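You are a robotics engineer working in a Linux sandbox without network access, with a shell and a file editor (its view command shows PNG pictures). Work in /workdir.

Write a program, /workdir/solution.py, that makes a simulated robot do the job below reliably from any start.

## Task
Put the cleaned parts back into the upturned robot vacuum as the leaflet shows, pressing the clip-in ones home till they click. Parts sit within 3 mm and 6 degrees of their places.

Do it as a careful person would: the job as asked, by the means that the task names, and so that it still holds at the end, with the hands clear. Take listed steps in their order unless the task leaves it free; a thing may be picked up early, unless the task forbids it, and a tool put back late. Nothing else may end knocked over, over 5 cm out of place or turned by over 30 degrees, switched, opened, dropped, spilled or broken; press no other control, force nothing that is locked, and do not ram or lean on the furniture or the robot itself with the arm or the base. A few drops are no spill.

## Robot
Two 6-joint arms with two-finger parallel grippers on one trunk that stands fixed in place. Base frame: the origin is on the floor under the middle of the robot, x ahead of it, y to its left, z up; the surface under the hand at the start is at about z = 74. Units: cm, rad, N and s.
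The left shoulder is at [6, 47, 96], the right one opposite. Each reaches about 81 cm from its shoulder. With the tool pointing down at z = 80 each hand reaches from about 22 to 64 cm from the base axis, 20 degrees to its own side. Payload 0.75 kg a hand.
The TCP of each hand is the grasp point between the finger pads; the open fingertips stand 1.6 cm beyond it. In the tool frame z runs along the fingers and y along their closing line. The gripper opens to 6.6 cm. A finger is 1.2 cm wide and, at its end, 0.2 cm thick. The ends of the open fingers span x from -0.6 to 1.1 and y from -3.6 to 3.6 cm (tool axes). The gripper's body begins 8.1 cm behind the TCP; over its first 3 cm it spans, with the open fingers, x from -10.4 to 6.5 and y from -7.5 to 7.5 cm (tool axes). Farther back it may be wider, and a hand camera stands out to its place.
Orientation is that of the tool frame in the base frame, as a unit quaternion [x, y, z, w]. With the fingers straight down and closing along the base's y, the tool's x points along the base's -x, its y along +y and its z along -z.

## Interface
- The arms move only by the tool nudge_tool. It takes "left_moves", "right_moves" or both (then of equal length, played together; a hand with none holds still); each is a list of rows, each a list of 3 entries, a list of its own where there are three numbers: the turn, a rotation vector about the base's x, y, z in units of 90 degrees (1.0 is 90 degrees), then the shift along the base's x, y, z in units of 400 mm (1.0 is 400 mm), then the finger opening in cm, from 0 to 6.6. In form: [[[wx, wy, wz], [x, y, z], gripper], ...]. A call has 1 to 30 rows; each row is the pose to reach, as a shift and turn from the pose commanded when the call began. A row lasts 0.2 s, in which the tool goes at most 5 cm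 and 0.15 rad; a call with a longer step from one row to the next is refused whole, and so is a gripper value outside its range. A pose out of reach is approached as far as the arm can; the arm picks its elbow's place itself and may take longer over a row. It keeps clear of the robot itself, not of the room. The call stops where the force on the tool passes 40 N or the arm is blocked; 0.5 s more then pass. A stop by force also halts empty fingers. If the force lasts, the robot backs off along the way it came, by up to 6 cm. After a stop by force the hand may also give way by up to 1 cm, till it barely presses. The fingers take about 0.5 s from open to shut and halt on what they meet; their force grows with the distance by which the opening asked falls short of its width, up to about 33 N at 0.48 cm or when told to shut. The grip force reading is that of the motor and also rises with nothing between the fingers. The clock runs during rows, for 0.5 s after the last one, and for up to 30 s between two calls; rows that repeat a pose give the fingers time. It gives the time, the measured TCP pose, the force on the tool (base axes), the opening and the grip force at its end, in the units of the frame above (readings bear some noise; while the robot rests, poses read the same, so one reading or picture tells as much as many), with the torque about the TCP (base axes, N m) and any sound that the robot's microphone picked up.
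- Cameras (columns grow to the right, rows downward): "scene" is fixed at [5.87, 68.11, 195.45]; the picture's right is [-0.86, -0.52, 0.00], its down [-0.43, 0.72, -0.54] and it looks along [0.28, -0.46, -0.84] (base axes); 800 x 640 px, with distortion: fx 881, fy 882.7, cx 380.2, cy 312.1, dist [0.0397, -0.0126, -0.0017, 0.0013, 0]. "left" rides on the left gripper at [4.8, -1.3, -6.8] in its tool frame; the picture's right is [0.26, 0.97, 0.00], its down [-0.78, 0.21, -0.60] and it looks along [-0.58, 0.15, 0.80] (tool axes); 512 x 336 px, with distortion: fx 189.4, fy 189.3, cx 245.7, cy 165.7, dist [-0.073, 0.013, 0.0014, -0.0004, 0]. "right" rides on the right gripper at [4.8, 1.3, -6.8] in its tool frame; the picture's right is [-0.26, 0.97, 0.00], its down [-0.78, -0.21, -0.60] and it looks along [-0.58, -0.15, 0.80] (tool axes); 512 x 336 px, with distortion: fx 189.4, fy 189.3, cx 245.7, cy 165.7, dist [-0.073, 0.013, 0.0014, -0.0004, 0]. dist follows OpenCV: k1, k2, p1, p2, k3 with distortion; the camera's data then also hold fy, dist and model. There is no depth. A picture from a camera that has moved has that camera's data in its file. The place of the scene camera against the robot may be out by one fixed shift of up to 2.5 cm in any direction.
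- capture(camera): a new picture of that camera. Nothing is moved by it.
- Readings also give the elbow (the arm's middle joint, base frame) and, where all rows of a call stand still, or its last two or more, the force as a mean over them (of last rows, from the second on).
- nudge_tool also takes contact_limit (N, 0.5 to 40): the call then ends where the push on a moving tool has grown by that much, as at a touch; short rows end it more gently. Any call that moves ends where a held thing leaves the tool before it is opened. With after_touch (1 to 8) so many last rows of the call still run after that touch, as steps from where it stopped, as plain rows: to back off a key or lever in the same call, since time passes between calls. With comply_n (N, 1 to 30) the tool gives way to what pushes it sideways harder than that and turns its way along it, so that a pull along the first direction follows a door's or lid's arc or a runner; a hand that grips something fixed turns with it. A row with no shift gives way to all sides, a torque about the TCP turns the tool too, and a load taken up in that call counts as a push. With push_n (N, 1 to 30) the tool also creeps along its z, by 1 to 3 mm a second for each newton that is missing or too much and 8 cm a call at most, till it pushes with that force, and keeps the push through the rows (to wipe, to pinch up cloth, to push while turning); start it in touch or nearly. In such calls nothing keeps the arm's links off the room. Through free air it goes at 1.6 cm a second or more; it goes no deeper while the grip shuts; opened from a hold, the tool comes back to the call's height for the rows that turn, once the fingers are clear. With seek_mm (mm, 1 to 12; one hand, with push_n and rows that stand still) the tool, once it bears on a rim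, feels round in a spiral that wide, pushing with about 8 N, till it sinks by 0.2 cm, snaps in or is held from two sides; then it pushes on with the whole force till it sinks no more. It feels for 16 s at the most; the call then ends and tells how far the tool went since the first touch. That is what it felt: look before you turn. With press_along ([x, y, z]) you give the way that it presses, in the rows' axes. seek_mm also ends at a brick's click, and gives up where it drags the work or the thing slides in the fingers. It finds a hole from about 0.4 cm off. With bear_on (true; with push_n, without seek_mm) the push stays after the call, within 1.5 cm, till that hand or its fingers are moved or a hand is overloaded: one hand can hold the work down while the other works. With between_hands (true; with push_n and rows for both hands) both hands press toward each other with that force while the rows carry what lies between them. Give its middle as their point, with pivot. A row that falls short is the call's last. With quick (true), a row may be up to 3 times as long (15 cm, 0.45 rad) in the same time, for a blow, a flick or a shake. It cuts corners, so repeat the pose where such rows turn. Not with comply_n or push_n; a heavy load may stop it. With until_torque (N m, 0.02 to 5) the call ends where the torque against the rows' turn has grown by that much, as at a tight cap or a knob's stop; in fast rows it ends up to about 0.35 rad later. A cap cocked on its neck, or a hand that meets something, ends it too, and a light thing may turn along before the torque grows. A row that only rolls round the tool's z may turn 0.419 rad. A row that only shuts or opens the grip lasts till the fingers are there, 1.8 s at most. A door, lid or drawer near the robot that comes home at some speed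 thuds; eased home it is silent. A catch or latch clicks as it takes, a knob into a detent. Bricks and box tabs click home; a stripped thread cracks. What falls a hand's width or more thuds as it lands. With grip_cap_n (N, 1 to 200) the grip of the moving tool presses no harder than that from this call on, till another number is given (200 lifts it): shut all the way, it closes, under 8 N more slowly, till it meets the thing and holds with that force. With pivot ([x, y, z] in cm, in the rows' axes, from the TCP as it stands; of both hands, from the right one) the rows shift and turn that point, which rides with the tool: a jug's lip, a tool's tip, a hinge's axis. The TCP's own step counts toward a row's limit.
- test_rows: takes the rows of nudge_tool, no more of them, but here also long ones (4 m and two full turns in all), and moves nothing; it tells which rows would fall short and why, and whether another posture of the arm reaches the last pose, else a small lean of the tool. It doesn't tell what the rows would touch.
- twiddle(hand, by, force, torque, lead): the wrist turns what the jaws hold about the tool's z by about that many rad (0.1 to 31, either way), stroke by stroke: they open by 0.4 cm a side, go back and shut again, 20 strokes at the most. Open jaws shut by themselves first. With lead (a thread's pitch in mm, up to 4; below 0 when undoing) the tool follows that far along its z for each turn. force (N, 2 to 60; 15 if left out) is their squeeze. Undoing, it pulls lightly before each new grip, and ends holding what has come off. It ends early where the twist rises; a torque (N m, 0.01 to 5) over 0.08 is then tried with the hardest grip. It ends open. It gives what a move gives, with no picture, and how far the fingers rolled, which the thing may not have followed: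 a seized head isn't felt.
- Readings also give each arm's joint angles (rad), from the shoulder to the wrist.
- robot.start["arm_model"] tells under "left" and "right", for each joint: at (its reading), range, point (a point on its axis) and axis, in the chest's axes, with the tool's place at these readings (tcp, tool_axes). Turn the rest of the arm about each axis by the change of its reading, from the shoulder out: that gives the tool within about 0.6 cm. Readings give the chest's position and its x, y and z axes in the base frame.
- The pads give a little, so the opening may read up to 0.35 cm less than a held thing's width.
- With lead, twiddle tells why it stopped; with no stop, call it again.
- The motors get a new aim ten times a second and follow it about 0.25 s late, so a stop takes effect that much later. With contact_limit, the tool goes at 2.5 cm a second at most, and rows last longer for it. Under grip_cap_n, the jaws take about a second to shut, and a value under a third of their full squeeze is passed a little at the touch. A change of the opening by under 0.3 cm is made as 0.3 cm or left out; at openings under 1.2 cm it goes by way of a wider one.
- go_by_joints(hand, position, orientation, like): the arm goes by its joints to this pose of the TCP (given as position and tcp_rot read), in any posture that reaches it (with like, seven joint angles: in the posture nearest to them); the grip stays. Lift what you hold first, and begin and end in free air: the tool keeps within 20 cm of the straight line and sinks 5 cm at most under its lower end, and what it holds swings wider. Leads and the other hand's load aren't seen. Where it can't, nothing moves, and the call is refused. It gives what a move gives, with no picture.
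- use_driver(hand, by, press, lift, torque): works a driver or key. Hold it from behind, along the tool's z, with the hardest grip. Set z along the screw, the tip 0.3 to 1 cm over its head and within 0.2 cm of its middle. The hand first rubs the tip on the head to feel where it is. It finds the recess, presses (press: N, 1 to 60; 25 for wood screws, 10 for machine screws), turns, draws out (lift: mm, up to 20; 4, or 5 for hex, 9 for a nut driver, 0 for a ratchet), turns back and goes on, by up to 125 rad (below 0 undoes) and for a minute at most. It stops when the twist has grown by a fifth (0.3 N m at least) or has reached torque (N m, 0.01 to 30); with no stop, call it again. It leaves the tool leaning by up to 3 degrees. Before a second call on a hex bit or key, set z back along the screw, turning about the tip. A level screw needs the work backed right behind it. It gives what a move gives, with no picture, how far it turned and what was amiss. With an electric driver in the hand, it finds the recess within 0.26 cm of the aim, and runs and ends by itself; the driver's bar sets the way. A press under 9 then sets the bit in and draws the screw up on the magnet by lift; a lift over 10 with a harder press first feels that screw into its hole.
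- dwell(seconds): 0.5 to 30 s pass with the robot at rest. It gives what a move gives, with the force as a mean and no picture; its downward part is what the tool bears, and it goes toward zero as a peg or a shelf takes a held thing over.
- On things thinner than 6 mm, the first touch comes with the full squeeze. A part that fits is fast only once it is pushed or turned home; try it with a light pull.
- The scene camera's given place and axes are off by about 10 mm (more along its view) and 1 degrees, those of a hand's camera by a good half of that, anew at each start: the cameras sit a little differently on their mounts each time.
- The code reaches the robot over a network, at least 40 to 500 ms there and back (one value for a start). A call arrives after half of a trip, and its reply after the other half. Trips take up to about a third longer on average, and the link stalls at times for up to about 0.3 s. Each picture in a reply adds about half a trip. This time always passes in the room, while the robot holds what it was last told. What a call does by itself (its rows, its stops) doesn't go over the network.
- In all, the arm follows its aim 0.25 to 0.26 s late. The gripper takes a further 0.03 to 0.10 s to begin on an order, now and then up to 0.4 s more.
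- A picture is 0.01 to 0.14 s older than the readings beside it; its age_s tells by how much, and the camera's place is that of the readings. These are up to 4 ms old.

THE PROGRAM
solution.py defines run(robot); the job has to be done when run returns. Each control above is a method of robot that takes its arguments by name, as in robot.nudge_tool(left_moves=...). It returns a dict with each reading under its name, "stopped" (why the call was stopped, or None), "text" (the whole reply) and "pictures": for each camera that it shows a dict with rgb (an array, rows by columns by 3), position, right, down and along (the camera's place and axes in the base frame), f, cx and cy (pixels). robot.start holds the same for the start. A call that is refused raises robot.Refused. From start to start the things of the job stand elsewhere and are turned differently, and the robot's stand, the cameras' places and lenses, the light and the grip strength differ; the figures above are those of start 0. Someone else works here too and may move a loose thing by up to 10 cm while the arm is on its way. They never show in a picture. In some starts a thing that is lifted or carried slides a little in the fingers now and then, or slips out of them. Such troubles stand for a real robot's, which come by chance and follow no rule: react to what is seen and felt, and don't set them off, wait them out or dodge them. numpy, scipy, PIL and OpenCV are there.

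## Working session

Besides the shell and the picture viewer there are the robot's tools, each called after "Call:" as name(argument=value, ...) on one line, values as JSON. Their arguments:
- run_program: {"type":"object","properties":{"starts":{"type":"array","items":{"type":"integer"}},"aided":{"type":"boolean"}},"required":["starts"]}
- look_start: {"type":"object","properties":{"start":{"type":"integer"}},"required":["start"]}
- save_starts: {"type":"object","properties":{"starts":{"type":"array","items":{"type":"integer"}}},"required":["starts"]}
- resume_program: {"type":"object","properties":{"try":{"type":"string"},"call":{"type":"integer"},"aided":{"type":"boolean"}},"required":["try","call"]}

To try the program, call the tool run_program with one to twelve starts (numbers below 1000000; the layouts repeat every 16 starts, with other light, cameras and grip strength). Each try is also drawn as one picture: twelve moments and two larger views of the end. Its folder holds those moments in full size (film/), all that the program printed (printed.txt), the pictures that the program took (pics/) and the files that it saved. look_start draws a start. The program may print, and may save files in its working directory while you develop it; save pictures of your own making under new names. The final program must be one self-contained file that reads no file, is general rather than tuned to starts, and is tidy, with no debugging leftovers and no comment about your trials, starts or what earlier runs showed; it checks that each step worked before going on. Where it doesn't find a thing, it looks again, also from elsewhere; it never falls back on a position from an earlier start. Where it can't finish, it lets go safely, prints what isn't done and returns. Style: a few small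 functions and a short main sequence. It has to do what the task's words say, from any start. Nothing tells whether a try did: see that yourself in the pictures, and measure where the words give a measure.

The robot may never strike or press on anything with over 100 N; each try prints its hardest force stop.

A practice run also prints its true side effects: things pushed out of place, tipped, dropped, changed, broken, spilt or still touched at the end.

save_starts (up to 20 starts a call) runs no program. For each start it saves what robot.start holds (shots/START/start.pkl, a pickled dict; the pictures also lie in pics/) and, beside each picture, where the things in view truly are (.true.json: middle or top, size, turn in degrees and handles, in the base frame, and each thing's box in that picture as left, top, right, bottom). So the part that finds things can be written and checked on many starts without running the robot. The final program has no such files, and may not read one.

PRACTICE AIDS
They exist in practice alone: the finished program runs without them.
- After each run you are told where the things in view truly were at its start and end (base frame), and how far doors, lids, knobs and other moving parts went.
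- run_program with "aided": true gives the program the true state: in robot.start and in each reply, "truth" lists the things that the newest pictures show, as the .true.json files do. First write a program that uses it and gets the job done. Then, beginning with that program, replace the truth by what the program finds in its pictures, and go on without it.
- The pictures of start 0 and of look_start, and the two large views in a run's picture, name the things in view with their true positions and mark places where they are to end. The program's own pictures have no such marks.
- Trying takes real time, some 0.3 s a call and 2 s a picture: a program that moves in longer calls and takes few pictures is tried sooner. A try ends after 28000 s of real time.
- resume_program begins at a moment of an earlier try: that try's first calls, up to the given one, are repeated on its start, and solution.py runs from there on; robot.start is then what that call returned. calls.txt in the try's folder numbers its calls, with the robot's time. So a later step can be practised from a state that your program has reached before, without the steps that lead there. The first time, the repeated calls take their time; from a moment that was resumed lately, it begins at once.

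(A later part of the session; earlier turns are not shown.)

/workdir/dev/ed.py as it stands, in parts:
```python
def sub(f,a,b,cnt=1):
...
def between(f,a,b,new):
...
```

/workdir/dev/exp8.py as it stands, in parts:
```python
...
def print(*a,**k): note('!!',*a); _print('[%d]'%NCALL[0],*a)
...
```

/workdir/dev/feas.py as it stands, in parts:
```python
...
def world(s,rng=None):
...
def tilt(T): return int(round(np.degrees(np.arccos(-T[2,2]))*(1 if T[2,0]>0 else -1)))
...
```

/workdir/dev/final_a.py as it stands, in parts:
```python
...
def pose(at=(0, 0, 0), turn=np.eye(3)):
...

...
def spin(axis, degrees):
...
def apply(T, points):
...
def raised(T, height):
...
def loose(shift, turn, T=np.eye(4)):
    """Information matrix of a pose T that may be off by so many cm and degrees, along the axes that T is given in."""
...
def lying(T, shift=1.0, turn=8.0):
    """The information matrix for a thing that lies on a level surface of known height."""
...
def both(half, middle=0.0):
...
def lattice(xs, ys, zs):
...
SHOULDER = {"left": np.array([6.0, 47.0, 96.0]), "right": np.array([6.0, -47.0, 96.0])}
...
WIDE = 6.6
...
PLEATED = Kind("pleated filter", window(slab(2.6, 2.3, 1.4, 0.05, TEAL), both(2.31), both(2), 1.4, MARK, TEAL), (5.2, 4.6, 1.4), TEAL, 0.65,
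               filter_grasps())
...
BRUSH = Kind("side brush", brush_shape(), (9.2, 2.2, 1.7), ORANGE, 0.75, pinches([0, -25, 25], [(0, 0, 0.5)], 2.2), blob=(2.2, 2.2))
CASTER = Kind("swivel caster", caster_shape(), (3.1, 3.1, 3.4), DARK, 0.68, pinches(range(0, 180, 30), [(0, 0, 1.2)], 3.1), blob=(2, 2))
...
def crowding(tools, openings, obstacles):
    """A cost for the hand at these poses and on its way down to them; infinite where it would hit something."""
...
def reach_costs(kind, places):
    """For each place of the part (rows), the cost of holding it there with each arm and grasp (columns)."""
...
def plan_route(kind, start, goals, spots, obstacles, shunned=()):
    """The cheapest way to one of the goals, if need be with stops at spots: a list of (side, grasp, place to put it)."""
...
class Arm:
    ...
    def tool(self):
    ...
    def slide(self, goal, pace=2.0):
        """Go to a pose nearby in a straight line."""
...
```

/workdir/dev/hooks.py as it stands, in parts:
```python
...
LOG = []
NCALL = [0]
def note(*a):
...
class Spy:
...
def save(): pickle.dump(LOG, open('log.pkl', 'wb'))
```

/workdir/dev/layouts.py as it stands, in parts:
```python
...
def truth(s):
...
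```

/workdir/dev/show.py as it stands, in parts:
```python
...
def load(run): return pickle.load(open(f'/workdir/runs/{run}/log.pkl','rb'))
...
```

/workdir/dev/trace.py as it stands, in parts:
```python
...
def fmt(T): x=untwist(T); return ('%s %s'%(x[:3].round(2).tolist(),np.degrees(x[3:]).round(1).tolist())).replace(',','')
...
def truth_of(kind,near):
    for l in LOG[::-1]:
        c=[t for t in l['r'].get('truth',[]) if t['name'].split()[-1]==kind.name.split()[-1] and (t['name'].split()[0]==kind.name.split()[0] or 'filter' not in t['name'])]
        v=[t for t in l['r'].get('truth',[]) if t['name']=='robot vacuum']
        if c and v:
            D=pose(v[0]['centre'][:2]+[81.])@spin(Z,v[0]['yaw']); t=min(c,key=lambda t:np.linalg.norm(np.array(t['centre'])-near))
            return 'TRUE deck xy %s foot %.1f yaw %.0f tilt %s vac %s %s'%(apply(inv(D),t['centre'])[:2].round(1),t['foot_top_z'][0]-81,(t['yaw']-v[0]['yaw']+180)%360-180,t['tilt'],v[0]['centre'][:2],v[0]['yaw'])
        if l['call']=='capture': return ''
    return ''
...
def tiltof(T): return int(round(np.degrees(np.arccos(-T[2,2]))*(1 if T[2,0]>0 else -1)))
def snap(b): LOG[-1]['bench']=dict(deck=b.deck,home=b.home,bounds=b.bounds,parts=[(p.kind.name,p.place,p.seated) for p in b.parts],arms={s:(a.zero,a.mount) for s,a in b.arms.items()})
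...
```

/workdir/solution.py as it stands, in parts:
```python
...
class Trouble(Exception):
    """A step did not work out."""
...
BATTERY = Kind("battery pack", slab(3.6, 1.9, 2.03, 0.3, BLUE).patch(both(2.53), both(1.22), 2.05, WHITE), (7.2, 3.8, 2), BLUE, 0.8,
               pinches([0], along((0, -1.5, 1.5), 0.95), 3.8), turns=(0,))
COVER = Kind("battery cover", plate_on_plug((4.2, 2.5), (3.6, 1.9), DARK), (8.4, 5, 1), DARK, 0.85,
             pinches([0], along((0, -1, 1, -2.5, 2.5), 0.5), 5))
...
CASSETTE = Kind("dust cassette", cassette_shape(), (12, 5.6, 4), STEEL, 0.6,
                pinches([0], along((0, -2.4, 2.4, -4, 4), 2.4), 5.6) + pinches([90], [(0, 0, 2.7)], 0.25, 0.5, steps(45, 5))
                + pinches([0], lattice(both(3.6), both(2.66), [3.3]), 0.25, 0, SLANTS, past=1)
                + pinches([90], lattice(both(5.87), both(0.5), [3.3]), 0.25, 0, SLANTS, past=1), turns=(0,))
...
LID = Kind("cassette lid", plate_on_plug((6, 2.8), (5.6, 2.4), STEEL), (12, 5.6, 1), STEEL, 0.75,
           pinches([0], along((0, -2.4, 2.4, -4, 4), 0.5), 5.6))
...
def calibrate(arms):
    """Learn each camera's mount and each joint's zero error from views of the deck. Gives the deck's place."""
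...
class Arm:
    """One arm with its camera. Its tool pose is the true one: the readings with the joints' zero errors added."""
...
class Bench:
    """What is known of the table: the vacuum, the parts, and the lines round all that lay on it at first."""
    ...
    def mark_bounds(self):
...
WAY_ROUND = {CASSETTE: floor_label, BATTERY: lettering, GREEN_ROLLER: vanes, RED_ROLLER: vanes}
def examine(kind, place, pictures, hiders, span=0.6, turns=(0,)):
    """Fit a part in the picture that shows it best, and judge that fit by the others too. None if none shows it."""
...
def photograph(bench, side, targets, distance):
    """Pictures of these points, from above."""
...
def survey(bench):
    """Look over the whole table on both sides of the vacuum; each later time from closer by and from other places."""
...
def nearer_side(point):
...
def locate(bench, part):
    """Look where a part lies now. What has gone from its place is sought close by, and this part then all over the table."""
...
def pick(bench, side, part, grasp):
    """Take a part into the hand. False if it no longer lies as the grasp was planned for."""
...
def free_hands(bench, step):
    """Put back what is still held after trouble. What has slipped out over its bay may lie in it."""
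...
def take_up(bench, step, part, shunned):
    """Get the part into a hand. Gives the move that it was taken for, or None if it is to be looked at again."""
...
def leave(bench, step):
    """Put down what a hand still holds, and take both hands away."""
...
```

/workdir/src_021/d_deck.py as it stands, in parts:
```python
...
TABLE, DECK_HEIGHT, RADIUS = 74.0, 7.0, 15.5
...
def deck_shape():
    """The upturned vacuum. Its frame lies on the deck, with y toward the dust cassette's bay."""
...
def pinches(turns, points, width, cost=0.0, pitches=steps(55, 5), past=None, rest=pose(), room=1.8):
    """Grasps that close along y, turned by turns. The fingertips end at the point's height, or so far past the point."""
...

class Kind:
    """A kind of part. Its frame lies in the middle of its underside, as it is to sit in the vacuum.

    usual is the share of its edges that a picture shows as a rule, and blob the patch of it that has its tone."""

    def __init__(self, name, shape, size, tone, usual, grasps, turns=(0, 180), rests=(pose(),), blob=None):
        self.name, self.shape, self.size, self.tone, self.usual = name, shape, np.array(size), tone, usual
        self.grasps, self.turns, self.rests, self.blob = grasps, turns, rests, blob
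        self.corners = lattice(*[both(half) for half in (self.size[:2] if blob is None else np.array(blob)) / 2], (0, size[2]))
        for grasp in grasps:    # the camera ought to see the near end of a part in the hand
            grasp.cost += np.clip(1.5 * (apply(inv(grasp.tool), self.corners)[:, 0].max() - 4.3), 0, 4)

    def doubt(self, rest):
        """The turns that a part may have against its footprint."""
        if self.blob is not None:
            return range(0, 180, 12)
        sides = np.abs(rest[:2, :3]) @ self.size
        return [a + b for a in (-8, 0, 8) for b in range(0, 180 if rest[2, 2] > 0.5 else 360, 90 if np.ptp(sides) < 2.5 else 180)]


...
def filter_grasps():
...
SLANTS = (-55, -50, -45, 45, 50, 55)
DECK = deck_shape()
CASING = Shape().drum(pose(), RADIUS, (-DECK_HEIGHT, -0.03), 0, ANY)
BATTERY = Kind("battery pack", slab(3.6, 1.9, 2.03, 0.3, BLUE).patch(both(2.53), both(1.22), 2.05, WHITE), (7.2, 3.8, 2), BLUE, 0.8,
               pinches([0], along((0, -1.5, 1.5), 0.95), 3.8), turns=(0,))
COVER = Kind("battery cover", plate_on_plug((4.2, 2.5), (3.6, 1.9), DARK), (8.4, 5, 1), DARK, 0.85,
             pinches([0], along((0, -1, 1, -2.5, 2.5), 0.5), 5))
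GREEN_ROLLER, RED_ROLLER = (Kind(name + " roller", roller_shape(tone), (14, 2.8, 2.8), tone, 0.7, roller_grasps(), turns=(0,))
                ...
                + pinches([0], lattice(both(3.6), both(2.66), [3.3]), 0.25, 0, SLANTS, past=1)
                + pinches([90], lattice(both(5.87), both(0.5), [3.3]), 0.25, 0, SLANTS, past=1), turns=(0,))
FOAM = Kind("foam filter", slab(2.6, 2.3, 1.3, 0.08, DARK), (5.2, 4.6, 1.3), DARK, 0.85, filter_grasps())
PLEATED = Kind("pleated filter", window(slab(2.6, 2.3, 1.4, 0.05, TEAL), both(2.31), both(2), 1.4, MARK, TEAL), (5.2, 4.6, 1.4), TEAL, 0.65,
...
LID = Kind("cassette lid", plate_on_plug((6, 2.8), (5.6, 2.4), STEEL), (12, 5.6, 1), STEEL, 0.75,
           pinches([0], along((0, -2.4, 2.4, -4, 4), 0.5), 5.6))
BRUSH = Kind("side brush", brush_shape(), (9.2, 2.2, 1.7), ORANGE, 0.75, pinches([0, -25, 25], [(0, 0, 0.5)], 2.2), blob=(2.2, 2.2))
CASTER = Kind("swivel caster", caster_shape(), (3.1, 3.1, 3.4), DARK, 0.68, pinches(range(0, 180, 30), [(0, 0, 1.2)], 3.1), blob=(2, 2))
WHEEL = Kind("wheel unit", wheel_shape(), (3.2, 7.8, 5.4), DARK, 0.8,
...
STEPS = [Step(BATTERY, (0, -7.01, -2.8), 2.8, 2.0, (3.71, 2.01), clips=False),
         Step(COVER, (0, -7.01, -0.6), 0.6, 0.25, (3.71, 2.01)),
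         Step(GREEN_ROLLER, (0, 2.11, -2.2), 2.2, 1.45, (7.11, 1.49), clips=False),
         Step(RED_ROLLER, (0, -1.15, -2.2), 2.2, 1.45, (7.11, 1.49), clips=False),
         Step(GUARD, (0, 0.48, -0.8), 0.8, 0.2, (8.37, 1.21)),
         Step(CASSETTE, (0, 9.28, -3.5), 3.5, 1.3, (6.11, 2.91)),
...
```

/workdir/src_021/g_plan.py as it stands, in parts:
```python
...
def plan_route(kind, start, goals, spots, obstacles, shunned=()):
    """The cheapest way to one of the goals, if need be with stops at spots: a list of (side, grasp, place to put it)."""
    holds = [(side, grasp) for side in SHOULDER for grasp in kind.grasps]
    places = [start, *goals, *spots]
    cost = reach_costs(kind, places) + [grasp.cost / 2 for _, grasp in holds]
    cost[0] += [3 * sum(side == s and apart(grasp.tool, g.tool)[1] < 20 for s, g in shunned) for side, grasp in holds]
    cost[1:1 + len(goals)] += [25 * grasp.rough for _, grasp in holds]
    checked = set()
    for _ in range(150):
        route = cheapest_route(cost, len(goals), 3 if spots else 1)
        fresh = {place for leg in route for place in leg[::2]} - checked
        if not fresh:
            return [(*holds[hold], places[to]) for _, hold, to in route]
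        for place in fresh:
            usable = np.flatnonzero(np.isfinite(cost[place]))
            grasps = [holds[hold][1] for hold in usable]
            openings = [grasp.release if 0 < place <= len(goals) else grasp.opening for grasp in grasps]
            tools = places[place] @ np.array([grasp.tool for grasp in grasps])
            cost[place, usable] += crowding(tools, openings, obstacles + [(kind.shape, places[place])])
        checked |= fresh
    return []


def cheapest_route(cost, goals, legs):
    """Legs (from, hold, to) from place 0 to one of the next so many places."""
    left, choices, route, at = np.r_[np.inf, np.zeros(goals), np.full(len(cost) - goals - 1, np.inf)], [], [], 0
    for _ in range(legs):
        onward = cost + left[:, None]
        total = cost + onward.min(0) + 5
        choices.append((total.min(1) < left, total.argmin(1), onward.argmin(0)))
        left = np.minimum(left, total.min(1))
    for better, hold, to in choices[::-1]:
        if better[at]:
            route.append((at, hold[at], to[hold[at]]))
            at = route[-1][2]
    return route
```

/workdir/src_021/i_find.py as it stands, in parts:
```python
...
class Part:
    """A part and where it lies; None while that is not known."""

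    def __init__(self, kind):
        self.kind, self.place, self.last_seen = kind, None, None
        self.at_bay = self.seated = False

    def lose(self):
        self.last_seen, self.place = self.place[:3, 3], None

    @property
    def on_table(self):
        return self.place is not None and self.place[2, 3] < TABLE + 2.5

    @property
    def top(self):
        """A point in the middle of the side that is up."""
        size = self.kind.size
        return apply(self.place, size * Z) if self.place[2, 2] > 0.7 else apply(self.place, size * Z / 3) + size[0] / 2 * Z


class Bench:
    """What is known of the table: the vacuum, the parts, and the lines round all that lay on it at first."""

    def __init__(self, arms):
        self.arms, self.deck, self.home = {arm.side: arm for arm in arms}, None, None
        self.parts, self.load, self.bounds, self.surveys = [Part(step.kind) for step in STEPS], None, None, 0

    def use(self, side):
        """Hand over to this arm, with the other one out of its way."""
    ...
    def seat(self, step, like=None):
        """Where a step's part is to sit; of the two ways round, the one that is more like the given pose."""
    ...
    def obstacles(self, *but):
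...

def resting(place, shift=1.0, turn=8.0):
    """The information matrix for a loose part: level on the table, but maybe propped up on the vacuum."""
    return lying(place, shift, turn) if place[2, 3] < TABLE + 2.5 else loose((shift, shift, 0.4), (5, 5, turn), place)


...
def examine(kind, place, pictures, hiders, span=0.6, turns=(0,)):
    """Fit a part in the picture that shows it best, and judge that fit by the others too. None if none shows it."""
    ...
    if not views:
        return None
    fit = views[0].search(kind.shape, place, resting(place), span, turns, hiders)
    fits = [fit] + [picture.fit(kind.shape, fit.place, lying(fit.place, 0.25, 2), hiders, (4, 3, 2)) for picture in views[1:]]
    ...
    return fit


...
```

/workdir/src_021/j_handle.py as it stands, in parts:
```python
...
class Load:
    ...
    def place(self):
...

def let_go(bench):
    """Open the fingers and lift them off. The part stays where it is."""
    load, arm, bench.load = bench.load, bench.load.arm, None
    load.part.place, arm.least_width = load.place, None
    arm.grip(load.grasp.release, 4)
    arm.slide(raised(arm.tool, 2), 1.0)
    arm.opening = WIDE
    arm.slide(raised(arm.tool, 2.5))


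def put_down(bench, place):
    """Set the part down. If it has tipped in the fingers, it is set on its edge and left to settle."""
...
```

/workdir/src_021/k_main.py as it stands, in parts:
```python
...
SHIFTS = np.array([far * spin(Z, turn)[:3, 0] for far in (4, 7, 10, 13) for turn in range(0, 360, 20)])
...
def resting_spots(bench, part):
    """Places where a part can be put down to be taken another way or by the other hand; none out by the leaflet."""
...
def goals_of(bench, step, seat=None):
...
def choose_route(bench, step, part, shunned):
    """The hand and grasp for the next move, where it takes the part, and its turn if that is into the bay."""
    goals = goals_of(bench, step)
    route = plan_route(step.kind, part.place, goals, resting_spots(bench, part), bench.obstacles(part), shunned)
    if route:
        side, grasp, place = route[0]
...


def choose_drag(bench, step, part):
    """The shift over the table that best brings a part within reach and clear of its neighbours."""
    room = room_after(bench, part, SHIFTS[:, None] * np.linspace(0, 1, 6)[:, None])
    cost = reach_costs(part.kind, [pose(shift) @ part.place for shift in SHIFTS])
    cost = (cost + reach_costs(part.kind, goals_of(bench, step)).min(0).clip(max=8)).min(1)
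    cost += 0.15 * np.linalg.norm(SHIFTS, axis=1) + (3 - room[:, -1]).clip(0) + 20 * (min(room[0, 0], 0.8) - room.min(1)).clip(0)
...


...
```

View /workdir/pics/a.png

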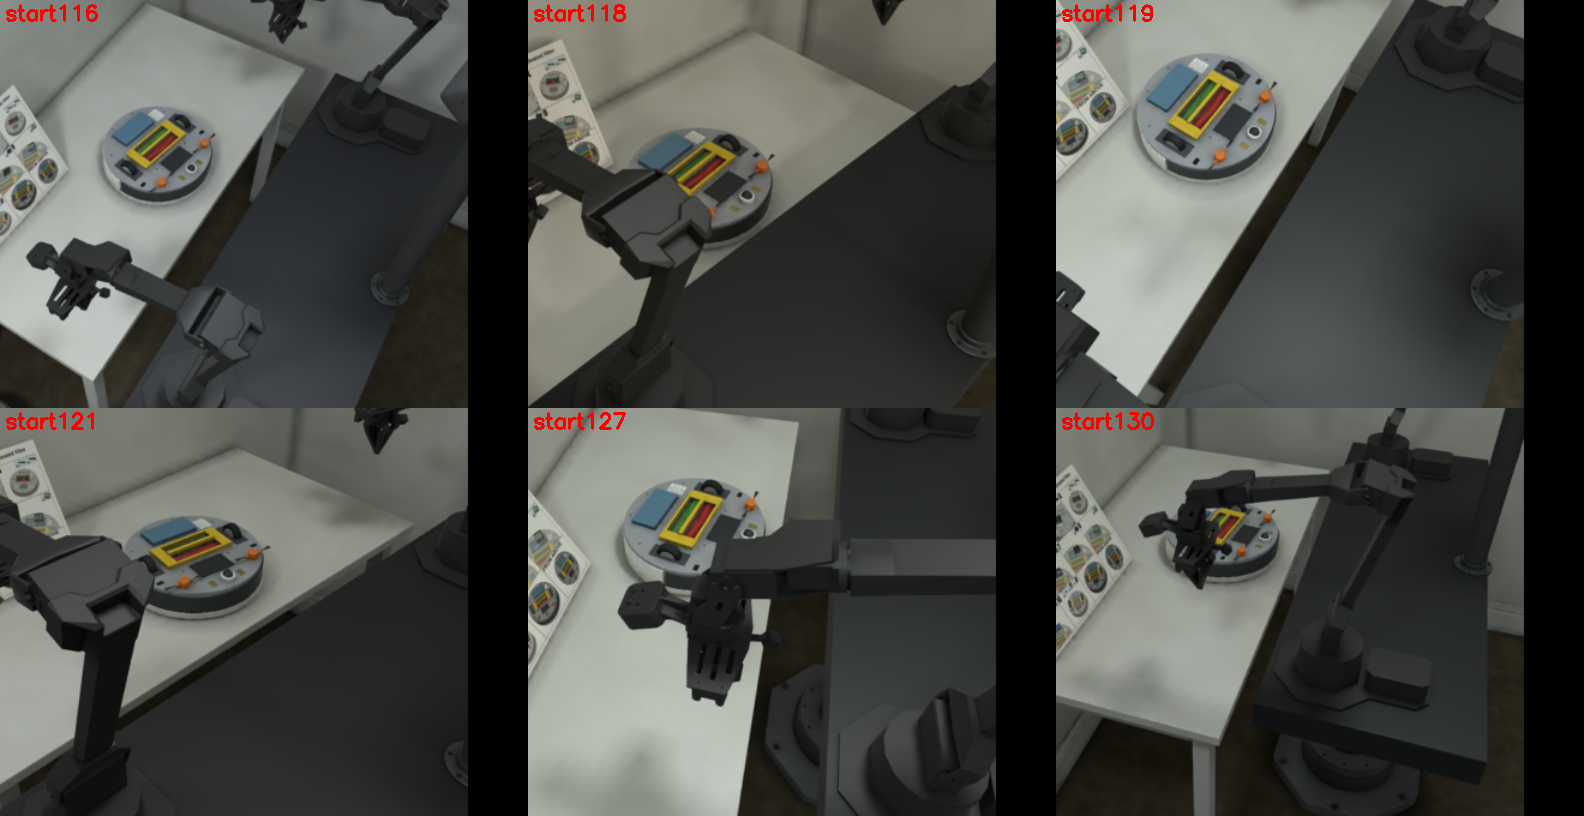

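```bash
cd /workdir/dev; cat ed.py; cat > /tmp/e1.py <<'EOF'
from ed import *
sub('d_deck.py','''class Kind:
    """A kind''','''class Fall:
    """A way that a part may lie after a fall, turned about one of its axes.

    To be set right, it is turned back in the hand till it stands on an edge from which it topples upright."""

    def __init__(self, shape, size, axis, degrees):
        rows, turn = shape.rows[shape.rows[:, 12] < 0.5], spin(axis, degrees)
        ends = np.vstack([apply(turn, rows[:, :3]) + k * rows[:, 12:13] for k in (-1, 1)])
        self.shape, self.rest = shape, pose(-ends.min(0) - np.ptp(ends, axis=0) * [0.5, 0.5, 0]) @ turn
        edge, left = np.cross(axis, Z) * size / 2, max(0, degrees - (105 if axis is Y else 50))
        self.edges = [pose(k * edge) @ spin(axis, k * left) @ pose(-k * edge) for k in (1, -1)[:1 + (degrees == 180)]]
        x, y, _ = apply(self.rest, 0.4 * size * Z)
        points = [(x, y, max(z, 0.45)) for z in {0.45, 0.45 * np.ptp(ends[:, 2]), np.ptp(ends[:, 2]) - 1.8}]
        self.grasps = pinches([0], points, np.ptp(ends[:, 1]), rest=self.rest)


class Kind:
    """A kind''')
sub('d_deck.py','''rests=(pose(),), blob=None):''','''rests=(pose(),), blob=None, falls=()):''')
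sub('d_deck.py','''        self.corners = lattice(*[both(half)''','''        self.falls = [Fall(shape, self.size, *fall) for fall in falls]
        self.corners = lattice(*[both(half)''')
sub('d_deck.py','''DECK = deck_shape()''','''OVER, ASIDE, UPENDED = (Y, 180), (X, 90), (Y, 90)
DECK = deck_shape()''')
sub('d_deck.py','''0.95), 3.8), turns=(0,))''','''0.95), 3.8), turns=(0,), falls=(OVER, ASIDE, UPENDED))''')
sub('d_deck.py','''-2.5, 2.5), 0.5), 5))''','''-2.5, 2.5), 0.5), 5), falls=(OVER,))''')
sub('d_deck.py','''SLANTS, past=1), turns=(0,))''','''SLANTS, past=1), turns=(0,), falls=(OVER, ASIDE))''')
sub('d_deck.py','''               filter_grasps())''','''               filter_grasps(), falls=(OVER,))''')
sub('d_deck.py','''-4, 4), 0.5), 5.6))''','''-4, 4), 0.5), 5.6), falls=(OVER,))''')
sub('d_deck.py','''2.2), blob=(2.2, 2.2))''','''2.2), blob=(2.2, 2.2),
             falls=(OVER, ASIDE))''')
sub('d_deck.py','''3.1), blob=(2, 2))''','''3.1), blob=(2, 2),
              falls=(UPENDED, (Y, 140)))''')
sub('d_deck.py','''    def doubt(self, rest):''','''    def heights(self, place):
        """How high its lowest and its highest corner lie."""
        return apply(place, self.size * Z / 2)[2] + np.array(both(np.abs(place[2, :3]) @ self.size / 2))

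    def doubt(self, rest):''')
between('i_find.py','''    @property
    def on_table''','''class Bench:''','''    @property
    def on_table(self):
        return self.place is not None and self.kind.heights(self.place)[0] < TABLE + 2.5

    @property
    def fall(self):
        return next((fall for fall in self.kind.falls if fall.rest[2, :3] @ self.place[2, :3] > 0.9), None)

    @property
    def top(self):
        """A point in the middle of the side that is up."""
        if self.place[2, 2] > 0.7:
            return apply(self.place, self.kind.size * Z)
        return np.r_[apply(self.place, self.kind.size * Z / 3)[:2], self.kind.heights(self.place)[1]]


''')
sub('i_find.py','def resting(place, shift=1.0, turn=8.0):','def resting(kind, place):')
sub('i_find.py','''    return lying(place, shift, turn) if place[2, 3] < TABLE + 2.5 else loose((shift, shift, 0.4), (5, 5, turn), place)''','''    return lying(place) if kind.heights(place)[0] < TABLE + 2.5 else loose((1, 1, 0.4), (5, 5, 8), place)''')
sub('i_find.py','resting(place), span','resting(kind, place), span')
sub('j_handle.py','''def let_go(bench):
    """Open the fingers and lift them off. The part stays where it is."""''','''def let_go(bench, way=Z):
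    """Open the fingers and draw them off that way. The part stays where it is."""''')
sub('j_handle.py','''    arm.slide(raised(arm.tool, 2), 1.0)
    arm.opening = WIDE
    arm.slide(raised(arm.tool, 2.5))


def put_down(bench, place):''','''    arm.slide(pose(2 * way) @ arm.tool, 1.0)
    arm.opening = WIDE
    arm.slide(pose(2.5 * way) @ arm.tool)


def put_down(bench, place):''')
sub('j_handle.py','''    let_go(bench)
    load.part.place = place
''','''    topples = all(rest[2, :3] @ place[2, :3] < 0.9 for rest in (load.origin, *load.part.kind.rests))
    let_go(bench, -arm.tool[:3, 2] if topples else Z)
    load.part.place = place
    if topples:
        load.part.lose()
''')
sub('k_main.py','''    goals = goals_of(bench, step)
    route = plan_route(step.kind, part.place, goals, resting_spots(bench, part), bench.obstacles(part), shunned)
''','''    goals, spots = goals_of(bench, step), resting_spots(bench, part)
    if part.fall:
        edges = [spot @ edge for spot in spots if spot[2, 2] > 0.99 for edge in part.fall.edges]
        route = plan_route(part.fall, part.place, edges, [], bench.obstacles(part), shunned)
    else:
        route = plan_route(step.kind, part.place, goals, spots, bench.obstacles(part), shunned)
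''')
sub('k_main.py','''    cost = reach_costs(part.kind, [pose(shift) @ part.place for shift in SHIFTS])
    cost = (cost + reach_costs(part.kind, goals_of''','''    cost = reach_costs(part.fall or part.kind, [pose(shift) @ part.place for shift in SHIFTS])
    cost = (cost + reach_costs(part.fall or part.kind, goals_of''')
EOF
PYTHONPATH=.:$PYTHONPATH python3 /tmp/e1.py; grep -n "resting(" ../src/*.py
cat > feasf.py <<'EOF'
from feas import *
rng=np.random.default_rng(1)
res={}
for s in map(int,sys.argv[1:]):
    b=world(s)
    for step in STEPS:
        part=next(p for p in b.parts if p.kind is step.kind and not p.seated); k=step.kind; at=part.place
        for i,f in enumerate(k.falls):
            part.place=pose((*at[:2,3],74.))@spin(Z,rng.uniform(0,360))@f.rest; assert part.fall is f; txt=''
            for _ in range(3):
                m=choose_route(b,step,part,[])
                if m: txt+='%s%d/%d'%(m[0][0].upper(),tilt(part.place@m[1].tool),tilt(m[2]@m[1].tool)); break
                try: by=choose_drag(b,step,part)
                except Trouble: txt+='NODRAG'; break
                part.place=pose(by)@part.place; txt+='d'
            res.setdefault((k.name,i),[]).append(txt)
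        part.place,part.seated=b.seat(step),True
for k,v in res.items(): print(k,' '.join(v))
EOF
time python3 feasf.py 0 1 2 3 4 5
```

```text
def sub(f,a,b,cnt=1):
    f='/workdir/src/'+f if '/' not in f else f
    s=open(f).read(); assert a in s,(f,a); open(f,'w').write(s.replace(a,b,cnt))
def between(f,a,b,new):
    f='/workdir/src/'+f if '/' not in f else f
    s=open(f).read(); i=s.index(a); j=s.index(b,i) if b else len(s); open(f,'w').write(s[:i]+new+s[j:])
../src/i_find.py:87:def resting(kind, place):
../src/i_find.py:183:    fit = views[0].search(kind.shape, place, resting(kind, place), span, turns, hiders)
('battery pack', 0) L-50/55 ddd L50/-55 dL50/-55 L-50/55 dL-50/55
('battery pack', 1) L5/50 L5/50 L10/51 L5/50 L5/50 L5/50
('battery pack', 2) L55/-35 L55/-35 ddd R-40/50 L50/-40 L35/-55
('battery cover', 0) dL50/-55 ddd L-50/55 L50/-55 ddd ddd
('dust cassette', 0) ddR-50/55 R-50/55 R-50/55 ddd NODRAG ddd
('dust cassette', 1) dR15/52 R15/52 dR10/51 R0/50 dR-15/-52 R-25/-54
('pleated filter', 0) R50/-55 ddd ddd R50/-55 ddd R-50/55
('cassette lid', 0) R50/-55 R-50/55 R-50/55 R-50/55 dR-50/55 R-50/55
('swivel caster', 0) L35/-55 ddd L50/-40 ddL40/-50 L45/-45 ddL-40/50
('swivel caster', 1) L50/-55 dL55/-50 ddd ddd L55/-50 ddd
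('side brush', 0) L-50/55 L-50/55 ddd ddd ddd dL-50/55 L-50/55 L-50/55 dL-50/55 L-50/55 ddL-50/55 L-50/55
('side brush', 1) ddd ddd ddd ddd ddd ddd ddd ddd ddd ddd ddd ddd
real	1m25.291s
user	1m28.583s
sys	0m1.608s
```

```bash
cd /workdir/dev; cat > /tmp/e1.py <<'EOF'
from ed import *
sub('k_main.py','''        edges = [spot @ edge for spot in spots if spot[2, 2] > 0.99 for edge in part.fall.edges]
        route = plan_route(part.fall, part.place, edges, [], bench.obstacles(part), shunned)
''','''        edges, spots = ([spot @ T for spot in spots if spot[2, 2] > 0.99 for T in lies] for lies in (part.fall.edges, [part.fall.rest]))
        route = plan_route(part.fall, part.place, edges, spots, bench.obstacles(part), shunned)
''')
sub('d_deck.py','''        self.edges = [pose(k * edge) @''','''        self.edges = [pose(k * edge + axis[0] * Z) @''')
EOF
PYTHONPATH=.:$PYTHONPATH python3 /tmp/e1.py
cat > feasf.py <<'EOF'
from feas import *
rng=np.random.default_rng(1)
res={}
for s in map(int,sys.argv[1:]):
    b=world(s)
    for step in STEPS:
        part=next(p for p in b.parts if p.kind is step.kind and not p.seated); k=step.kind; at=part.place
        for i,f in enumerate(k.falls):
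            part.place=pose((*at[:2,3],74.))@spin(Z,rng.uniform(0,360))@f.rest; assert part.fall is f; txt=''
            for _ in range(4):
                m=choose_route(b,step,part,[])
                if m:
                    txt+='%s%d/%d'%(m[0][0].upper(),tilt(part.place@m[1].tool),tilt(m[2]@m[1].tool)); part.place=m[2]
                    if part.fall is not f: txt+='!'; break
                    continue
                try: by=choose_drag(b,step,part)
                except Trouble: txt+='NODRAG'; break
                part.place=pose(by)@part.place; txt+='d'
            res.setdefault((k.name,i),[]).append(txt)
        part.place,part.seated=b.seat(step),True
for k,v in res.items(): print(k,' '.join(v))
EOF
time python3 feasf.py 0 1 2 3 4 5
```

```text
('battery pack', 0) L5/5L-50/55! L0/0L-50/55! L50/-55! L0/0L-50/55! L-50/55! L0/0L-50/55!
('battery pack', 1) L5/50! L5/50! L10/51! L5/50! L5/50! L5/50!
('battery pack', 2) L55/-35! L55/-35! L5/5L55/-35! R-40/50! L50/-40! L35/-55!
('battery cover', 0) L0/0L-50/55! L10/10L-50/55! L-50/55! L50/-55! L-15/-15L-50/55! L5/5L-50/55!
('dust cassette', 0) dR5/5R-50/55! R-50/55! R-50/55! R0/0R-50/55! NODRAG R-25/-25R-50/55!
('dust cassette', 1) dR15/52! R15/52! dR10/51! R0/50! R50/50R0/50! R-25/-54!
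('pleated filter', 0) R50/-55! dddd dddd R50/-55! dddd R-50/55!
('cassette lid', 0) R50/-55! R-50/55! R-50/55! R-50/55! R10/10R-50/55! R-50/55!
('swivel caster', 0) L5/5L50/-40! L5/5L50/-40! L50/-40! L30/30L50/-40! L45/-45! L0/0L50/-40!
('swivel caster', 1) L50/-55! L5/5L55/-50! L5/5L55/-50! dddL0/0 L55/-50! dddd
('side brush', 0) L-50/55! L-50/55! L-10/-10L-50/55! L0/0L-50/55! L0/0L-50/55! L5/5L-50/55! L-50/55! L-50/55! dL-50/55! L-50/55! L10/10L-50/55! L-50/55!
('side brush', 1) dddd dddd dddd dddd dddd dddd dddd dddd dddd dddd dddd dddd
real	2m53.831s
user	3m31.628s
sys	0m2.239s
```

```bash
cd /workdir/dev; cat > /tmp/t.py <<'EOF'
from feas import *
for s,K,i in ((1,PLEATED,0),(2,PLEATED,0),(0,BRUSH,1),(3,CASTER,1)):
    b=world(s)
    for step in STEPS:
        part=next(p for p in b.parts if p.kind is step.kind and not p.seated)
        if step.kind is K: break
        part.place,part.seated=b.seat(step),True
    f=K.falls[i]; part.place=pose((*part.place[:2,3],74))@f.rest
    spots=[sp for sp in resting_spots(b,part) if sp[2,2]>.99]
    A=reach_costs(f,np.array([sp@f.rest for sp in spots])); B=reach_costs(f,np.array([sp@e for sp in spots for e in f.edges]))
    holds=[(sd,g) for sd in SHOULDER for g in f.grasps]
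    print(s,K.name,len(spots),f.rest[:3,3],[e[:3,3] for e in f.edges],f.grasps[0].width)
    for h in np.flatnonzero(np.isfinite(A).any(0)&np.isfinite(B).any(0)):
        sd,g=holds[h]; ia=np.flatnonzero(np.isfinite(A[:,h])); ib=np.flatnonzero(np.isfinite(B[:,h]))
        P=np.array([sp@f.rest for sp in spots])[ia]; Q=np.array([sp@e for sp in spots for e in f.edges])[ib]
        ca=[crowding((p@g.tool)[None],[g.opening],b.obstacles(part)+[(f.shape,p)])[0] for p in P]; cb=[crowding((p@g.tool)[None],[g.release],b.obstacles(part)+[(f.shape,p)])[0] for p in Q]
        print('  ',sd,tilt(P[0]@g.tool),(P[0]@g.tool)[2,3].round(2),len(ia),np.isfinite(ca).sum(),len(ib),np.isfinite(cb).sum())
EOF
PYTHONPATH=.:$PYTHONPATH python3 /tmp/t.py | head -80
```

```text
1 pleated filter 672 [0.  0.  1.4] [array([1.927, 0.   , 2.511]), array([-1.927,  0.   ,  2.511])] 4.6
   left -55 76.04 74 23 107 43
   left -50 76.11 82 30 95 31
   left 50 75.6 95 21 82 51
   left -55 76.22 74 24 107 43
   left -50 76.29 83 31 94 32
   left 50 75.78 96 25 82 48
   left -55 76.04 74 23 107 43
   left -50 76.11 82 30 95 31
   left 50 75.6 95 21 82 51
   left -55 76.04 74 23 107 43
   left -50 76.11 82 30 95 31
   left 50 75.6 95 21 82 51
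   left -55 76.22 74 24 107 43
   left -50 76.29 83 31 94 32
   left 50 75.78 96 25 82 48
   left -55 76.04 74 23 107 43
   left -50 76.11 82 30 95 31
   left 50 75.6 95 21 82 51
   right -55 76.04 246 147 348 255
   right -50 76.11 272 202 325 187
   right 50 75.6 331 179 268 212
   right -55 76.22 247 162 346 253
   right -50 76.29 273 203 324 186
   right 50 75.78 332 179 270 214
   right -55 76.04 246 147 348 255
   right -50 76.11 272 202 325 187
   right 50 75.6 331 179 268 212
   right -55 76.04 246 147 348 255
   right -50 76.11 272 202 325 187
   right 50 75.6 331 179 268 212
   right -55 76.22 247 162 346 253
   right -50 76.29 273 203 324 186
   right 50 75.78 332 179 270 214
   right -55 76.04 246 147 348 255
   right -50 76.11 272 202 325 187
   right 50 75.6 331 179 268 212
2 pleated filter 708 [0.  0.  1.4] [array([1.927, 0.   , 2.511]), array([-1.927,  0.   ,  2.511])] 4.6
   left -55 76.04 96 64 136 103
   left -50 76.11 109 76 123 81
   left 50 75.6 127 79 106 94
   left -55 76.22 96 64 135 102
   left -50 76.29 109 79 123 81
   left 50 75.78 127 79 107 91
   left -55 76.04 96 64 136 103
   left -50 76.11 109 76 123 81
   left 50 75.6 127 79 106 94
   left -55 76.04 96 64 136 103
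   left -50 76.11 109 76 123 81
   left 50 75.6 127 79 106 94
   left -55 76.22 96 64 135 102
   left -50 76.29 109 79 123 81
   left 50 75.78 127 79 107 91
   left -55 76.04 96 64 136 103
   left -50 76.11 109 76 123 81
   left 50 75.6 127 79 106 94
   right -55 76.04 236 180 339 272
   right -50 76.11 259 210 309 226
   right 50 75.6 309 204 256 220
   right -55 76.22 236 189 338 273
   right -50 76.29 261 212 307 226
   right 50 75.78 311 205 258 221
   right -55 76.04 236 180 339 272
   right -50 76.11 259 210 309 226
   right 50 75.6 309 204 256 220
   right -55 76.04 236 180 339 272
   right -50 76.11 259 210 309 226
   right 50 75.6 309 204 256 220
   right -55 76.22 236 189 338 273
   right -50 76.29 261 212 307 226
   right 50 75.78 311 205 258 221
   right -55 76.04 236 180 339 272
   right -50 76.11 259 210 309 226
   right 50 75.6 309 204 256 220
0 side brush 420 [0.    0.825 1.088] [array([ 0.   , -0.257,  1.707])] 1.65
   left -30 76.25 78 70 48 0
   left -25 76.25 81 73 47 0
   left -20 76.23 89 80 54 0
   left -15 76.21 97 95 58 0
   left -10 76.17 99 99 58 0
```

```bash
cd /workdir/dev; cat > /tmp/t.py <<'EOF'
from feas import *
import feas,lib,layouts
for s,K,i in ((1,PLEATED,0),(2,PLEATED,0),(3,CASTER,1),(0,BRUSH,1)):
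    b=world(s)
    for step in STEPS:
        part=next(p for p in b.parts if p.kind is step.kind and not p.seated)
        if step.kind is K: break
        part.place,part.seated=b.seat(step),True
    f=K.falls[i]; at=part.place[:2,3]
    for yaw in (0,45,90,135):
        part.place=pose((*at,74))@spin(Z,yaw)@f.rest
        G=plan_route.__globals__; old=G['cheapest_route']; calls=[]
        def cr(*a): r=old(*a); calls.append(r); return r
        G['cheapest_route']=cr; m=choose_route(b,step,part,[]); G['cheapest_route']=old
        holds=[(sd,g) for sd in SHOULDER for g in f.grasps]
        print(s,K.name,at,yaw,m is not None,len(calls),[[(int(a),holds[h][0][0],tilt(f.rest@holds[h][1].tool),round((f.rest@holds[h][1].tool)[2,3],1),int(c)) for a,h,c in r] for r in calls[-2:]])
EOF
PYTHONPATH=.:$PYTHONPATH python3 /tmp/t.py | sed 's/np.float64//g'
```

```text
1 pleated filter [ 47.  -52.6] 0 False 150 [[(0, 'r', 0, (2.1), 1816), (1816, 'r', -50, (2.3), 761)], [(0, 'r', 0, (2.1), 1822), (1822, 'r', -50, (2.3), 750)]]
1 pleated filter [ 47.  -52.6] 45 False 150 [[(0, 'r', -50, (2.3), 319)], [(0, 'r', -50, (2.3), 637)]]
1 pleated filter [ 47.  -52.6] 90 False 150 [[(0, 'r', -50, (2.3), 133)], [(0, 'r', -50, (2.3), 139)]]
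1 pleated filter [ 47.  -52.6] 135 True 146 [[(0, 'r', -50, (2.3), 620)], [(0, 'r', 50, (1.8), 1030)]]
2 pleated filter [ 35.8 -18.8] 0 False 150 [[(0, 'r', 0, (2.1), 1823), (1823, 'r', -50, (2.1), 113)], [(0, 'r', 0, (2.1), 1817), (1817, 'r', -50, (2.1), 102)]]
2 pleated filter [ 35.8 -18.8] 45 False 150 [[(0, 'r', 0, (2.1), 1823), (1823, 'r', -50, (2.1), 113)], [(0, 'r', 0, (2.1), 1817), (1817, 'r', -50, (2.1), 102)]]
2 pleated filter [ 35.8 -18.8] 90 False 150 [[(0, 'r', -50, (2.3), 1006)], [(0, 'r', -50, (2.3), 506)]]
2 pleated filter [ 35.8 -18.8] 135 False 150 [[(0, 'r', -50, (2.1), 1006)], [(0, 'r', -50, (2.1), 534)]]
3 swivel caster [22.   7.4] 0 True 116 [[(0, 'l', -5, (3.7), 1095), (1095, 'l', -50, (2.1), 490)], [(0, 'l', -5, (3.7), 1023), (1023, 'l', 55, (3.1), 477)]]
3 swivel caster [22.   7.4] 45 True 70 [[(0, 'l', -50, (2.1), 163)], [(0, 'l', 55, (3.1), 477)]]
3 swivel caster [22.   7.4] 90 False 2 [[(0, 'l', 0, (3.7), 1023), (1023, 'l', 55, (2.8), 236)], []]
3 swivel caster [22.   7.4] 135 False 150 [[(0, 'r', -30, (3.9), 1084), (1084, 'r', 55, (3.1), 598)], [(0, 'r', -30, (3.9), 801), (801, 'r', 55, (3.1), 598)]]
0 side brush [57.6 28. ] 0 False 93 [[(0, 'l', -5, (2.6), 555), (555, 'l', 30, (2.4), 351)], []]
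0 side brush [57.6 28. ] 45 False 93 [[(0, 'l', 5, (2.6), 555), (555, 'l', 30, (2.4), 351)], []]
0 side brush [57.6 28. ] 90 False 93 [[(0, 'l', 5, (2.6), 561), (561, 'l', 30, (1.9), 274)], []]
0 side brush [57.6 28. ] 135 False 93 [[(0, 'l', -5, (2.6), 561), (561, 'l', 30, (1.9), 274)], []]
```

```bash
cd /workdir/dev; cat > /tmp/e1.py <<'EOF'
from ed import *
between('g_plan.py','''    checked = set()''','''def cheapest_route''','''    unchecked, legs = set(range(len(places))), 3 if spots else 1
    for _ in range(150):
        fresh = {place for leg in cheapest_route(cost, len(goals), legs) for place in leg[::2]} & unchecked
        if not fresh:
            break
        for place in fresh:
            usable = np.flatnonzero(np.isfinite(cost[place]))
            grasps = [holds[hold][1] for hold in usable]
            openings = [grasp.release if 0 < place <= len(goals) else grasp.opening for grasp in grasps]
            tools = places[place] @ np.array([grasp.tool for grasp in grasps])
            cost[place, usable] += crowding(tools, openings, obstacles + [(kind.shape, places[place])] * isinstance(kind, Kind))
        unchecked -= fresh
    cost[list(unchecked)] = np.inf
    return [(*holds[hold], places[to]) for _, hold, to in cheapest_route(cost, len(goals), legs)]


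''')
sub('d_deck.py','self.shape, self.rest = shape, pose(','self.rest = pose(')
EOF
PYTHONPATH=.:$PYTHONPATH python3 /tmp/e1.py; time python3 feasf.py 0 1 2 3 4 5
```

```text
Traceback (most recent call last):
  File "/workdir/dev/feasf.py", line 11, in <module>
    m=choose_route(b,step,part,[])
  File "/workdir/src/k_main.py", line 37, in choose_route
    route = plan_route(part.fall, part.place, edges, spots, bench.obstacles(part), shunned)
  File "/workdir/src/g_plan.py", line 79, in plan_route
    cost[place, usable] += crowding(tools, openings, obstacles + [(kind.shape, places[place])] * isinstance(kind, Kind))
                                                                   ^^^^^^^^^^
AttributeError: 'Fall' object has no attribute 'shape'

real	0m0.560s
user	0m0.695s
sys	0m0.016s
```

```bash
cd /workdir/dev; cat > /tmp/e1.py <<'EOF'
from ed import *
sub('g_plan.py','''            cost[place, usable] += crowding(tools, openings, obstacles + [(kind.shape, places[place])] * isinstance(kind, Kind))''','''            itself = [(kind.shape, places[place])] if isinstance(kind, Kind) else []    # a fall's grasps span the whole part
            cost[place, usable] += crowding(tools, openings, obstacles + itself)''')
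EOF
PYTHONPATH=.:$PYTHONPATH python3 /tmp/e1.py; time python3 feasf.py 0 1 2 3 4 5
```

```text
('battery pack', 0) L5/5L-50/55! L0/0L-50/55! L50/-55! L0/0L-50/55! L-50/55! L0/0L-50/55!
('battery pack', 1) L5/50! L5/50! L10/51! L5/50! L5/50! L5/50!
('battery pack', 2) L55/-35! L55/-35! L5/5L55/-35! R-40/50! L50/-40! L35/-55!
('battery cover', 0) L0/0L-50/55! L10/10L-50/55! L-50/55! L50/-55! L-15/-15L-50/55! L5/5L-50/55!
('dust cassette', 0) dR5/5R-50/55! R-50/55! R-50/55! R0/0R-50/55! NODRAG R-25/-25R-50/55!
('dust cassette', 1) dR15/52! R15/52! dR10/51! R5/50! R50/50R5/50! R-25/-54!
('pleated filter', 0) R50/-55! R-50/55! R0/0R-50/55! R50/-55! R50/-55! R-50/55!
('cassette lid', 0) R50/-55! R-50/55! R-50/55! R-50/55! R10/10R-50/55! R-50/55!
('swivel caster', 0) L5/5L50/-40! L5/5L50/-40! L50/-40! L30/30L50/-40! L45/-45! L0/0L50/-40!
('swivel caster', 1) L50/-55! L5/5L55/-50! L5/5L55/-50! dL0/0L55/-50! L55/-50! L-5/-5L55/-50!
('side brush', 0) L-50/55! L-50/55! L-10/-10L-50/55! L0/0L-50/55! L0/0L-50/55! L5/5L-50/55! L-50/55! L-50/55! dL-50/55! L-50/55! L10/10L-50/55! L-50/55!
('side brush', 1) L10/51! L5/50! L15/52! L5/50! L10/51! L10/51! L15/52! L5/50! dL10/51! L5/50! L15/52! L5/50!
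real	0m47.089s
user	0m50.952s
sys	0m0.928s
```

```bash
cd /workdir/dev; cat > exp10.py <<'EOF'


# ======== dev: turn parts over on purpose, photograph, right them
def print(*a,**k): note('!!',*a); _print('[%d]'%NCALL[0],*a)
class Duck: pass
def grounded(kind,turn):
    rows=kind.shape.rows[kind.shape.rows[:,12]<0.5]; ends=np.vstack([apply(turn,rows[:,:3])+k*rows[:,12:13] for k in (-1,1)])
    return pose(-ends.min(0)-np.ptp(ends,axis=0)*[.5,.5,0])@turn
def true_now(kind,near):
    for l in LOG[::-1]:
        c=[t for t in l['r'].get('truth',[]) if t['name']==kind.name]
        if c and l['call']=='capture': return min(c,key=lambda t:np.linalg.norm(np.array(t['centre'])-near))
def reorient(b,part,turns,grasps,lift=0):
    d=Duck(); d.grasps=grasps
    for _ in range(5):
        spots=[s for s in resting_spots(b,part) if s[2,2]>.99 and abs(s[2,3]-TABLE)<.01]
        now=grounded(part.kind,pose((0,0,0),part.place[:3,:3])); 
        goals=[s@raised(grounded(part.kind,t),lift) for s in spots for t in turns]
        r=plan_route(d,part.place,goals,[s@now for s in spots],b.obstacles(part))
        if not r: raise Trouble('no route to upset it')
        note('UPSET',part.kind.name,len(r),r[0][0],tiltof(part.place@r[0][1].tool),tiltof(r[0][2]@r[0][1].tool))
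        if not pick(b,r[0][0],part,r[0][1]):
            if part.place is None: locate(b,part)
            continue
        put_down(b,r[0][2])
        if len(r)==1:
            if part.place is not None: part.lose()
            return
    raise Trouble('upset failed')
def snapshots(b,part,tag):
    at=part.last_seen; P=photograph(b,nearer_side(at),np.array([(0,0,0),(6,8,0),(6,-8,0),(-7,0,0)])+(*at[:2],TABLE),26)
    t=true_now(part.kind,at); P+=photograph(b,nearer_side(at),[np.array((*t['centre'][:2],TABLE))],22); t=true_now(part.kind,at)
    note('SHOT',tag,part.kind.name,[p.n for p in P],t); snap(b); LOG[-1]['shot']=(tag,part.kind.name,[p.n for p in P],t)
    rests=[pose()]+[f.rest for f in part.kind.falls]
    tl=lambda R:np.degrees(np.arccos(np.clip(R[2,2],-1,1)))
    rests=[R for R in rests if abs(tl(R)-t['tilt'])<20 and abs(np.ptp(part.kind.heights(R))-np.ptp(t['foot_top_z']))<1.3]
    if not rests: raise Trouble('unknown attitude')
    old=dict(WAY_ROUND)
    if rests[0][2,2]<.9: WAY_ROUND.clear()
    fit=examine(part.kind,pose((*t['centre'][:2],TABLE))@rests[0],P,b.casing,1.0,range(0,360,6)); WAY_ROUND.update(old)
    part.place=fit.place; note('FIT q%.2f'%fit.quality,fmt(fit.place))
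def right_it(b,step,part):
    sh=[]
    for _ in range(6):
        if not part.fall: return
        m=take_up(b,step,part,sh)
        if m is not None: put_down(b,m[2]); sh.pop()
        if part.place is not None: part.lose()
        snapshots(b,part,'after')
def trial(b,kind,how):
    step=next(s for s in STEPS if s.kind is kind)
    parts=[p for p in b.parts if p.kind is kind and p.place is not None and p.place[2,2]>.9]
    if not parts: return
    part=min(parts,key=lambda p:p.place[0,3]); old=dict(WAY_ROUND)
    try:
        H=kind.size[2]; mid=pinches([0],[(0,0,max(.45,.45*H))],kind.size[1])
        if how=='over': reorient(b,part,[spin(Y,105),spin(Y,-105)] if kind is not CASSETTE else [spin(Y,110),spin(Y,-110)],mid)
        if how=='upended': reorient(b,part,[spin(Y,90)],mid)
        if how=='140': reorient(b,part,[spin(Y,110)],pinches([0],[(0,0,.9)],3.1),0.5)
        if how=='aside' and kind is CASSETTE: reorient(b,part,[spin(X,90),spin(X,-90)],pinches([90],[(0,0,2.7)],.25))
        if how=='aside' and kind is BRUSH: reorient(b,part,[spin(X,56),spin(X,-56)],mid,1.2)
        if how=='aside' and kind is BATTERY:
            reorient(b,part,[spin(Y,90)],mid); snapshots(b,part,'upended')
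            R=grounded(kind,pose((0,0,0),spin(Y,90*np.sign(-part.place[2,0]))[:3,:3]))
            reorient(b,part,[spin(X,90),spin(X,-90)],pinches([90],[(0,0,4.2)],2.0,rest=R))
        snapshots(b,part,how); right_it(b,step,part)
    except Trouble as t:
        print(kind.name,how,t)
        try: free_hands(b,step)
        except Trouble as t: print(t); b.load and let_go(b)
    print('RESULT',kind.name,how,None if part.place is None else round(part.place[2,2],2))
_take=take_stock
PLANS=[[(BATTERY,'over'),(COVER,'over'),(CASTER,'upended'),(BRUSH,'over'),(PLEATED,'over'),(LID,'over'),(CASSETTE,'over')],
       [(BATTERY,'aside'),(COVER,'over'),(CASTER,'140'),(BRUSH,'aside'),(PLEATED,'over'),(LID,'over'),(CASSETTE,'aside')]]
def _run(robot):
    b=Bench([Arm(robot,s) for s in SHOULDER]); b.deck=b.home=calibrate(b.arms.values()); survey(b); b.mark_bounds()
    for kind,how in PLANS[int(b.deck[1,3]>0)]: trial(b,kind,how)
    leave(b,STEPS[0])
def run(robot):
    try: _run(Spy(robot))
    except Exception: note(traceback.format_exc()); _print('CRASH')
    finally: save(); note('END cpu',time.process_time())
EOF
./build.sh dev/hooks.py dev/trace.py dev/exp10.py; cat build.sh; python3 names.py ../solution.py; python3 - <<'EOF'
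from layouts import *
for s in range(16): T=truth(s); print(s,T[0]['centre'],[(t['name'][:9],t['centre'][:2]) for t in T if t['name'] in('dust cassette','cassette lid')])
print(T[1])
EOF
```

```text
2037 solution.py
#!/bin/bash
# build.sh [dev tail files...]
cd /workdir; cat src/[a-z]_*.py "$@" > solution.py; python3 -c "import ast;ast.parse(open('solution.py').read())" && wc -l solution.py
undefined {}
unused ['run', 'run', '_take']
unread attrs set()
0 [42.3, -1.5, 77.9] [('dust cass', [72.2, -25.0]), ('cassette ', [45.6, -49.5])]
1 [46.2, -8.4, 77.9] [('dust cass', [62.6, -32.1]), ('cassette ', [57.5, -51.2])]
2 [45.1, 3.0, 77.9] [('dust cass', [63.1, -20.5]), ('cassette ', [60.9, -37.3])]
3 [40.8, -12.5, 77.9] [('dust cass', [57.3, -43.4]), ('cassette ', [46.4, -60.3])]
4 [51.6, -6.6, 77.9] [('dust cass', [76.5, -26.5]), ('cassette ', [64.1, -50.5])]
5 [47.3, -1.1, 77.9] [('dust cass', [67.3, -26.3]), ('cassette ', [63.3, -43.6])]
6 [39.0, 3.4, 77.9] [('dust cass', [64.7, -14.1]), ('cassette ', [68.3, -28.3])]
7 [45.1, -7.0, 77.9] [('dust cass', [69.7, -24.8]), ('cassette ', [68.5, -47.2])]
8 [37.7, -6.6, 77.9] [('dust cass', [52.0, -34.3]), ('cassette ', [51.0, -46.7])]
9 [50.4, -7.6, 77.9] [('dust cass', [49.8, -54.4]), ('cassette ', [62.0, -44.4])]
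10 [40.3, -12.0, 77.9] [('dust cass', [61.9, -44.0]), ('cassette ', [53.0, -60.9])]
11 [39.9, -8.6, 77.9] [('dust cass', [65.5, -18.5]), ('cassette ', [56.5, -35.8])]
12 [48.5, -10.4, 77.9] [('dust cass', [60.3, -35.6]), ('cassette ', [71.9, -58.5])]
13 [45.5, -10.9, 77.9] [('dust cass', [61.6, -35.5]), ('cassette ', [55.6, -58.8])]
14 [46.5, -3.3, 77.9] [('dust cass', [67.1, -25.3]), ('cassette ', [65.4, -45.0])]
15 [49.6, 2.6, 77.9] [('dust cass', [68.7, -39.0]), ('cassette ', [71.3, -24.6])]
{'name': 'battery pack', 'centre': [37.1, 28.4, 75.0], 'size': [7.2, 3.8, 2.0], 'yaw': 106.0, 'tilt': 0, 'foot_top_z': [74.0, 76.0], 'box': [369, 399, 392, 435]}
```

```bash
cd /workdir/dev; sed -i 's/int(b.deck\[1,3\]>0)/int(b.deck[1,3]>-7.1)/' exp10.py; ./build.sh dev/hooks.py dev/trace.py dev/exp10.py
```

```text
2037 solution.py
```

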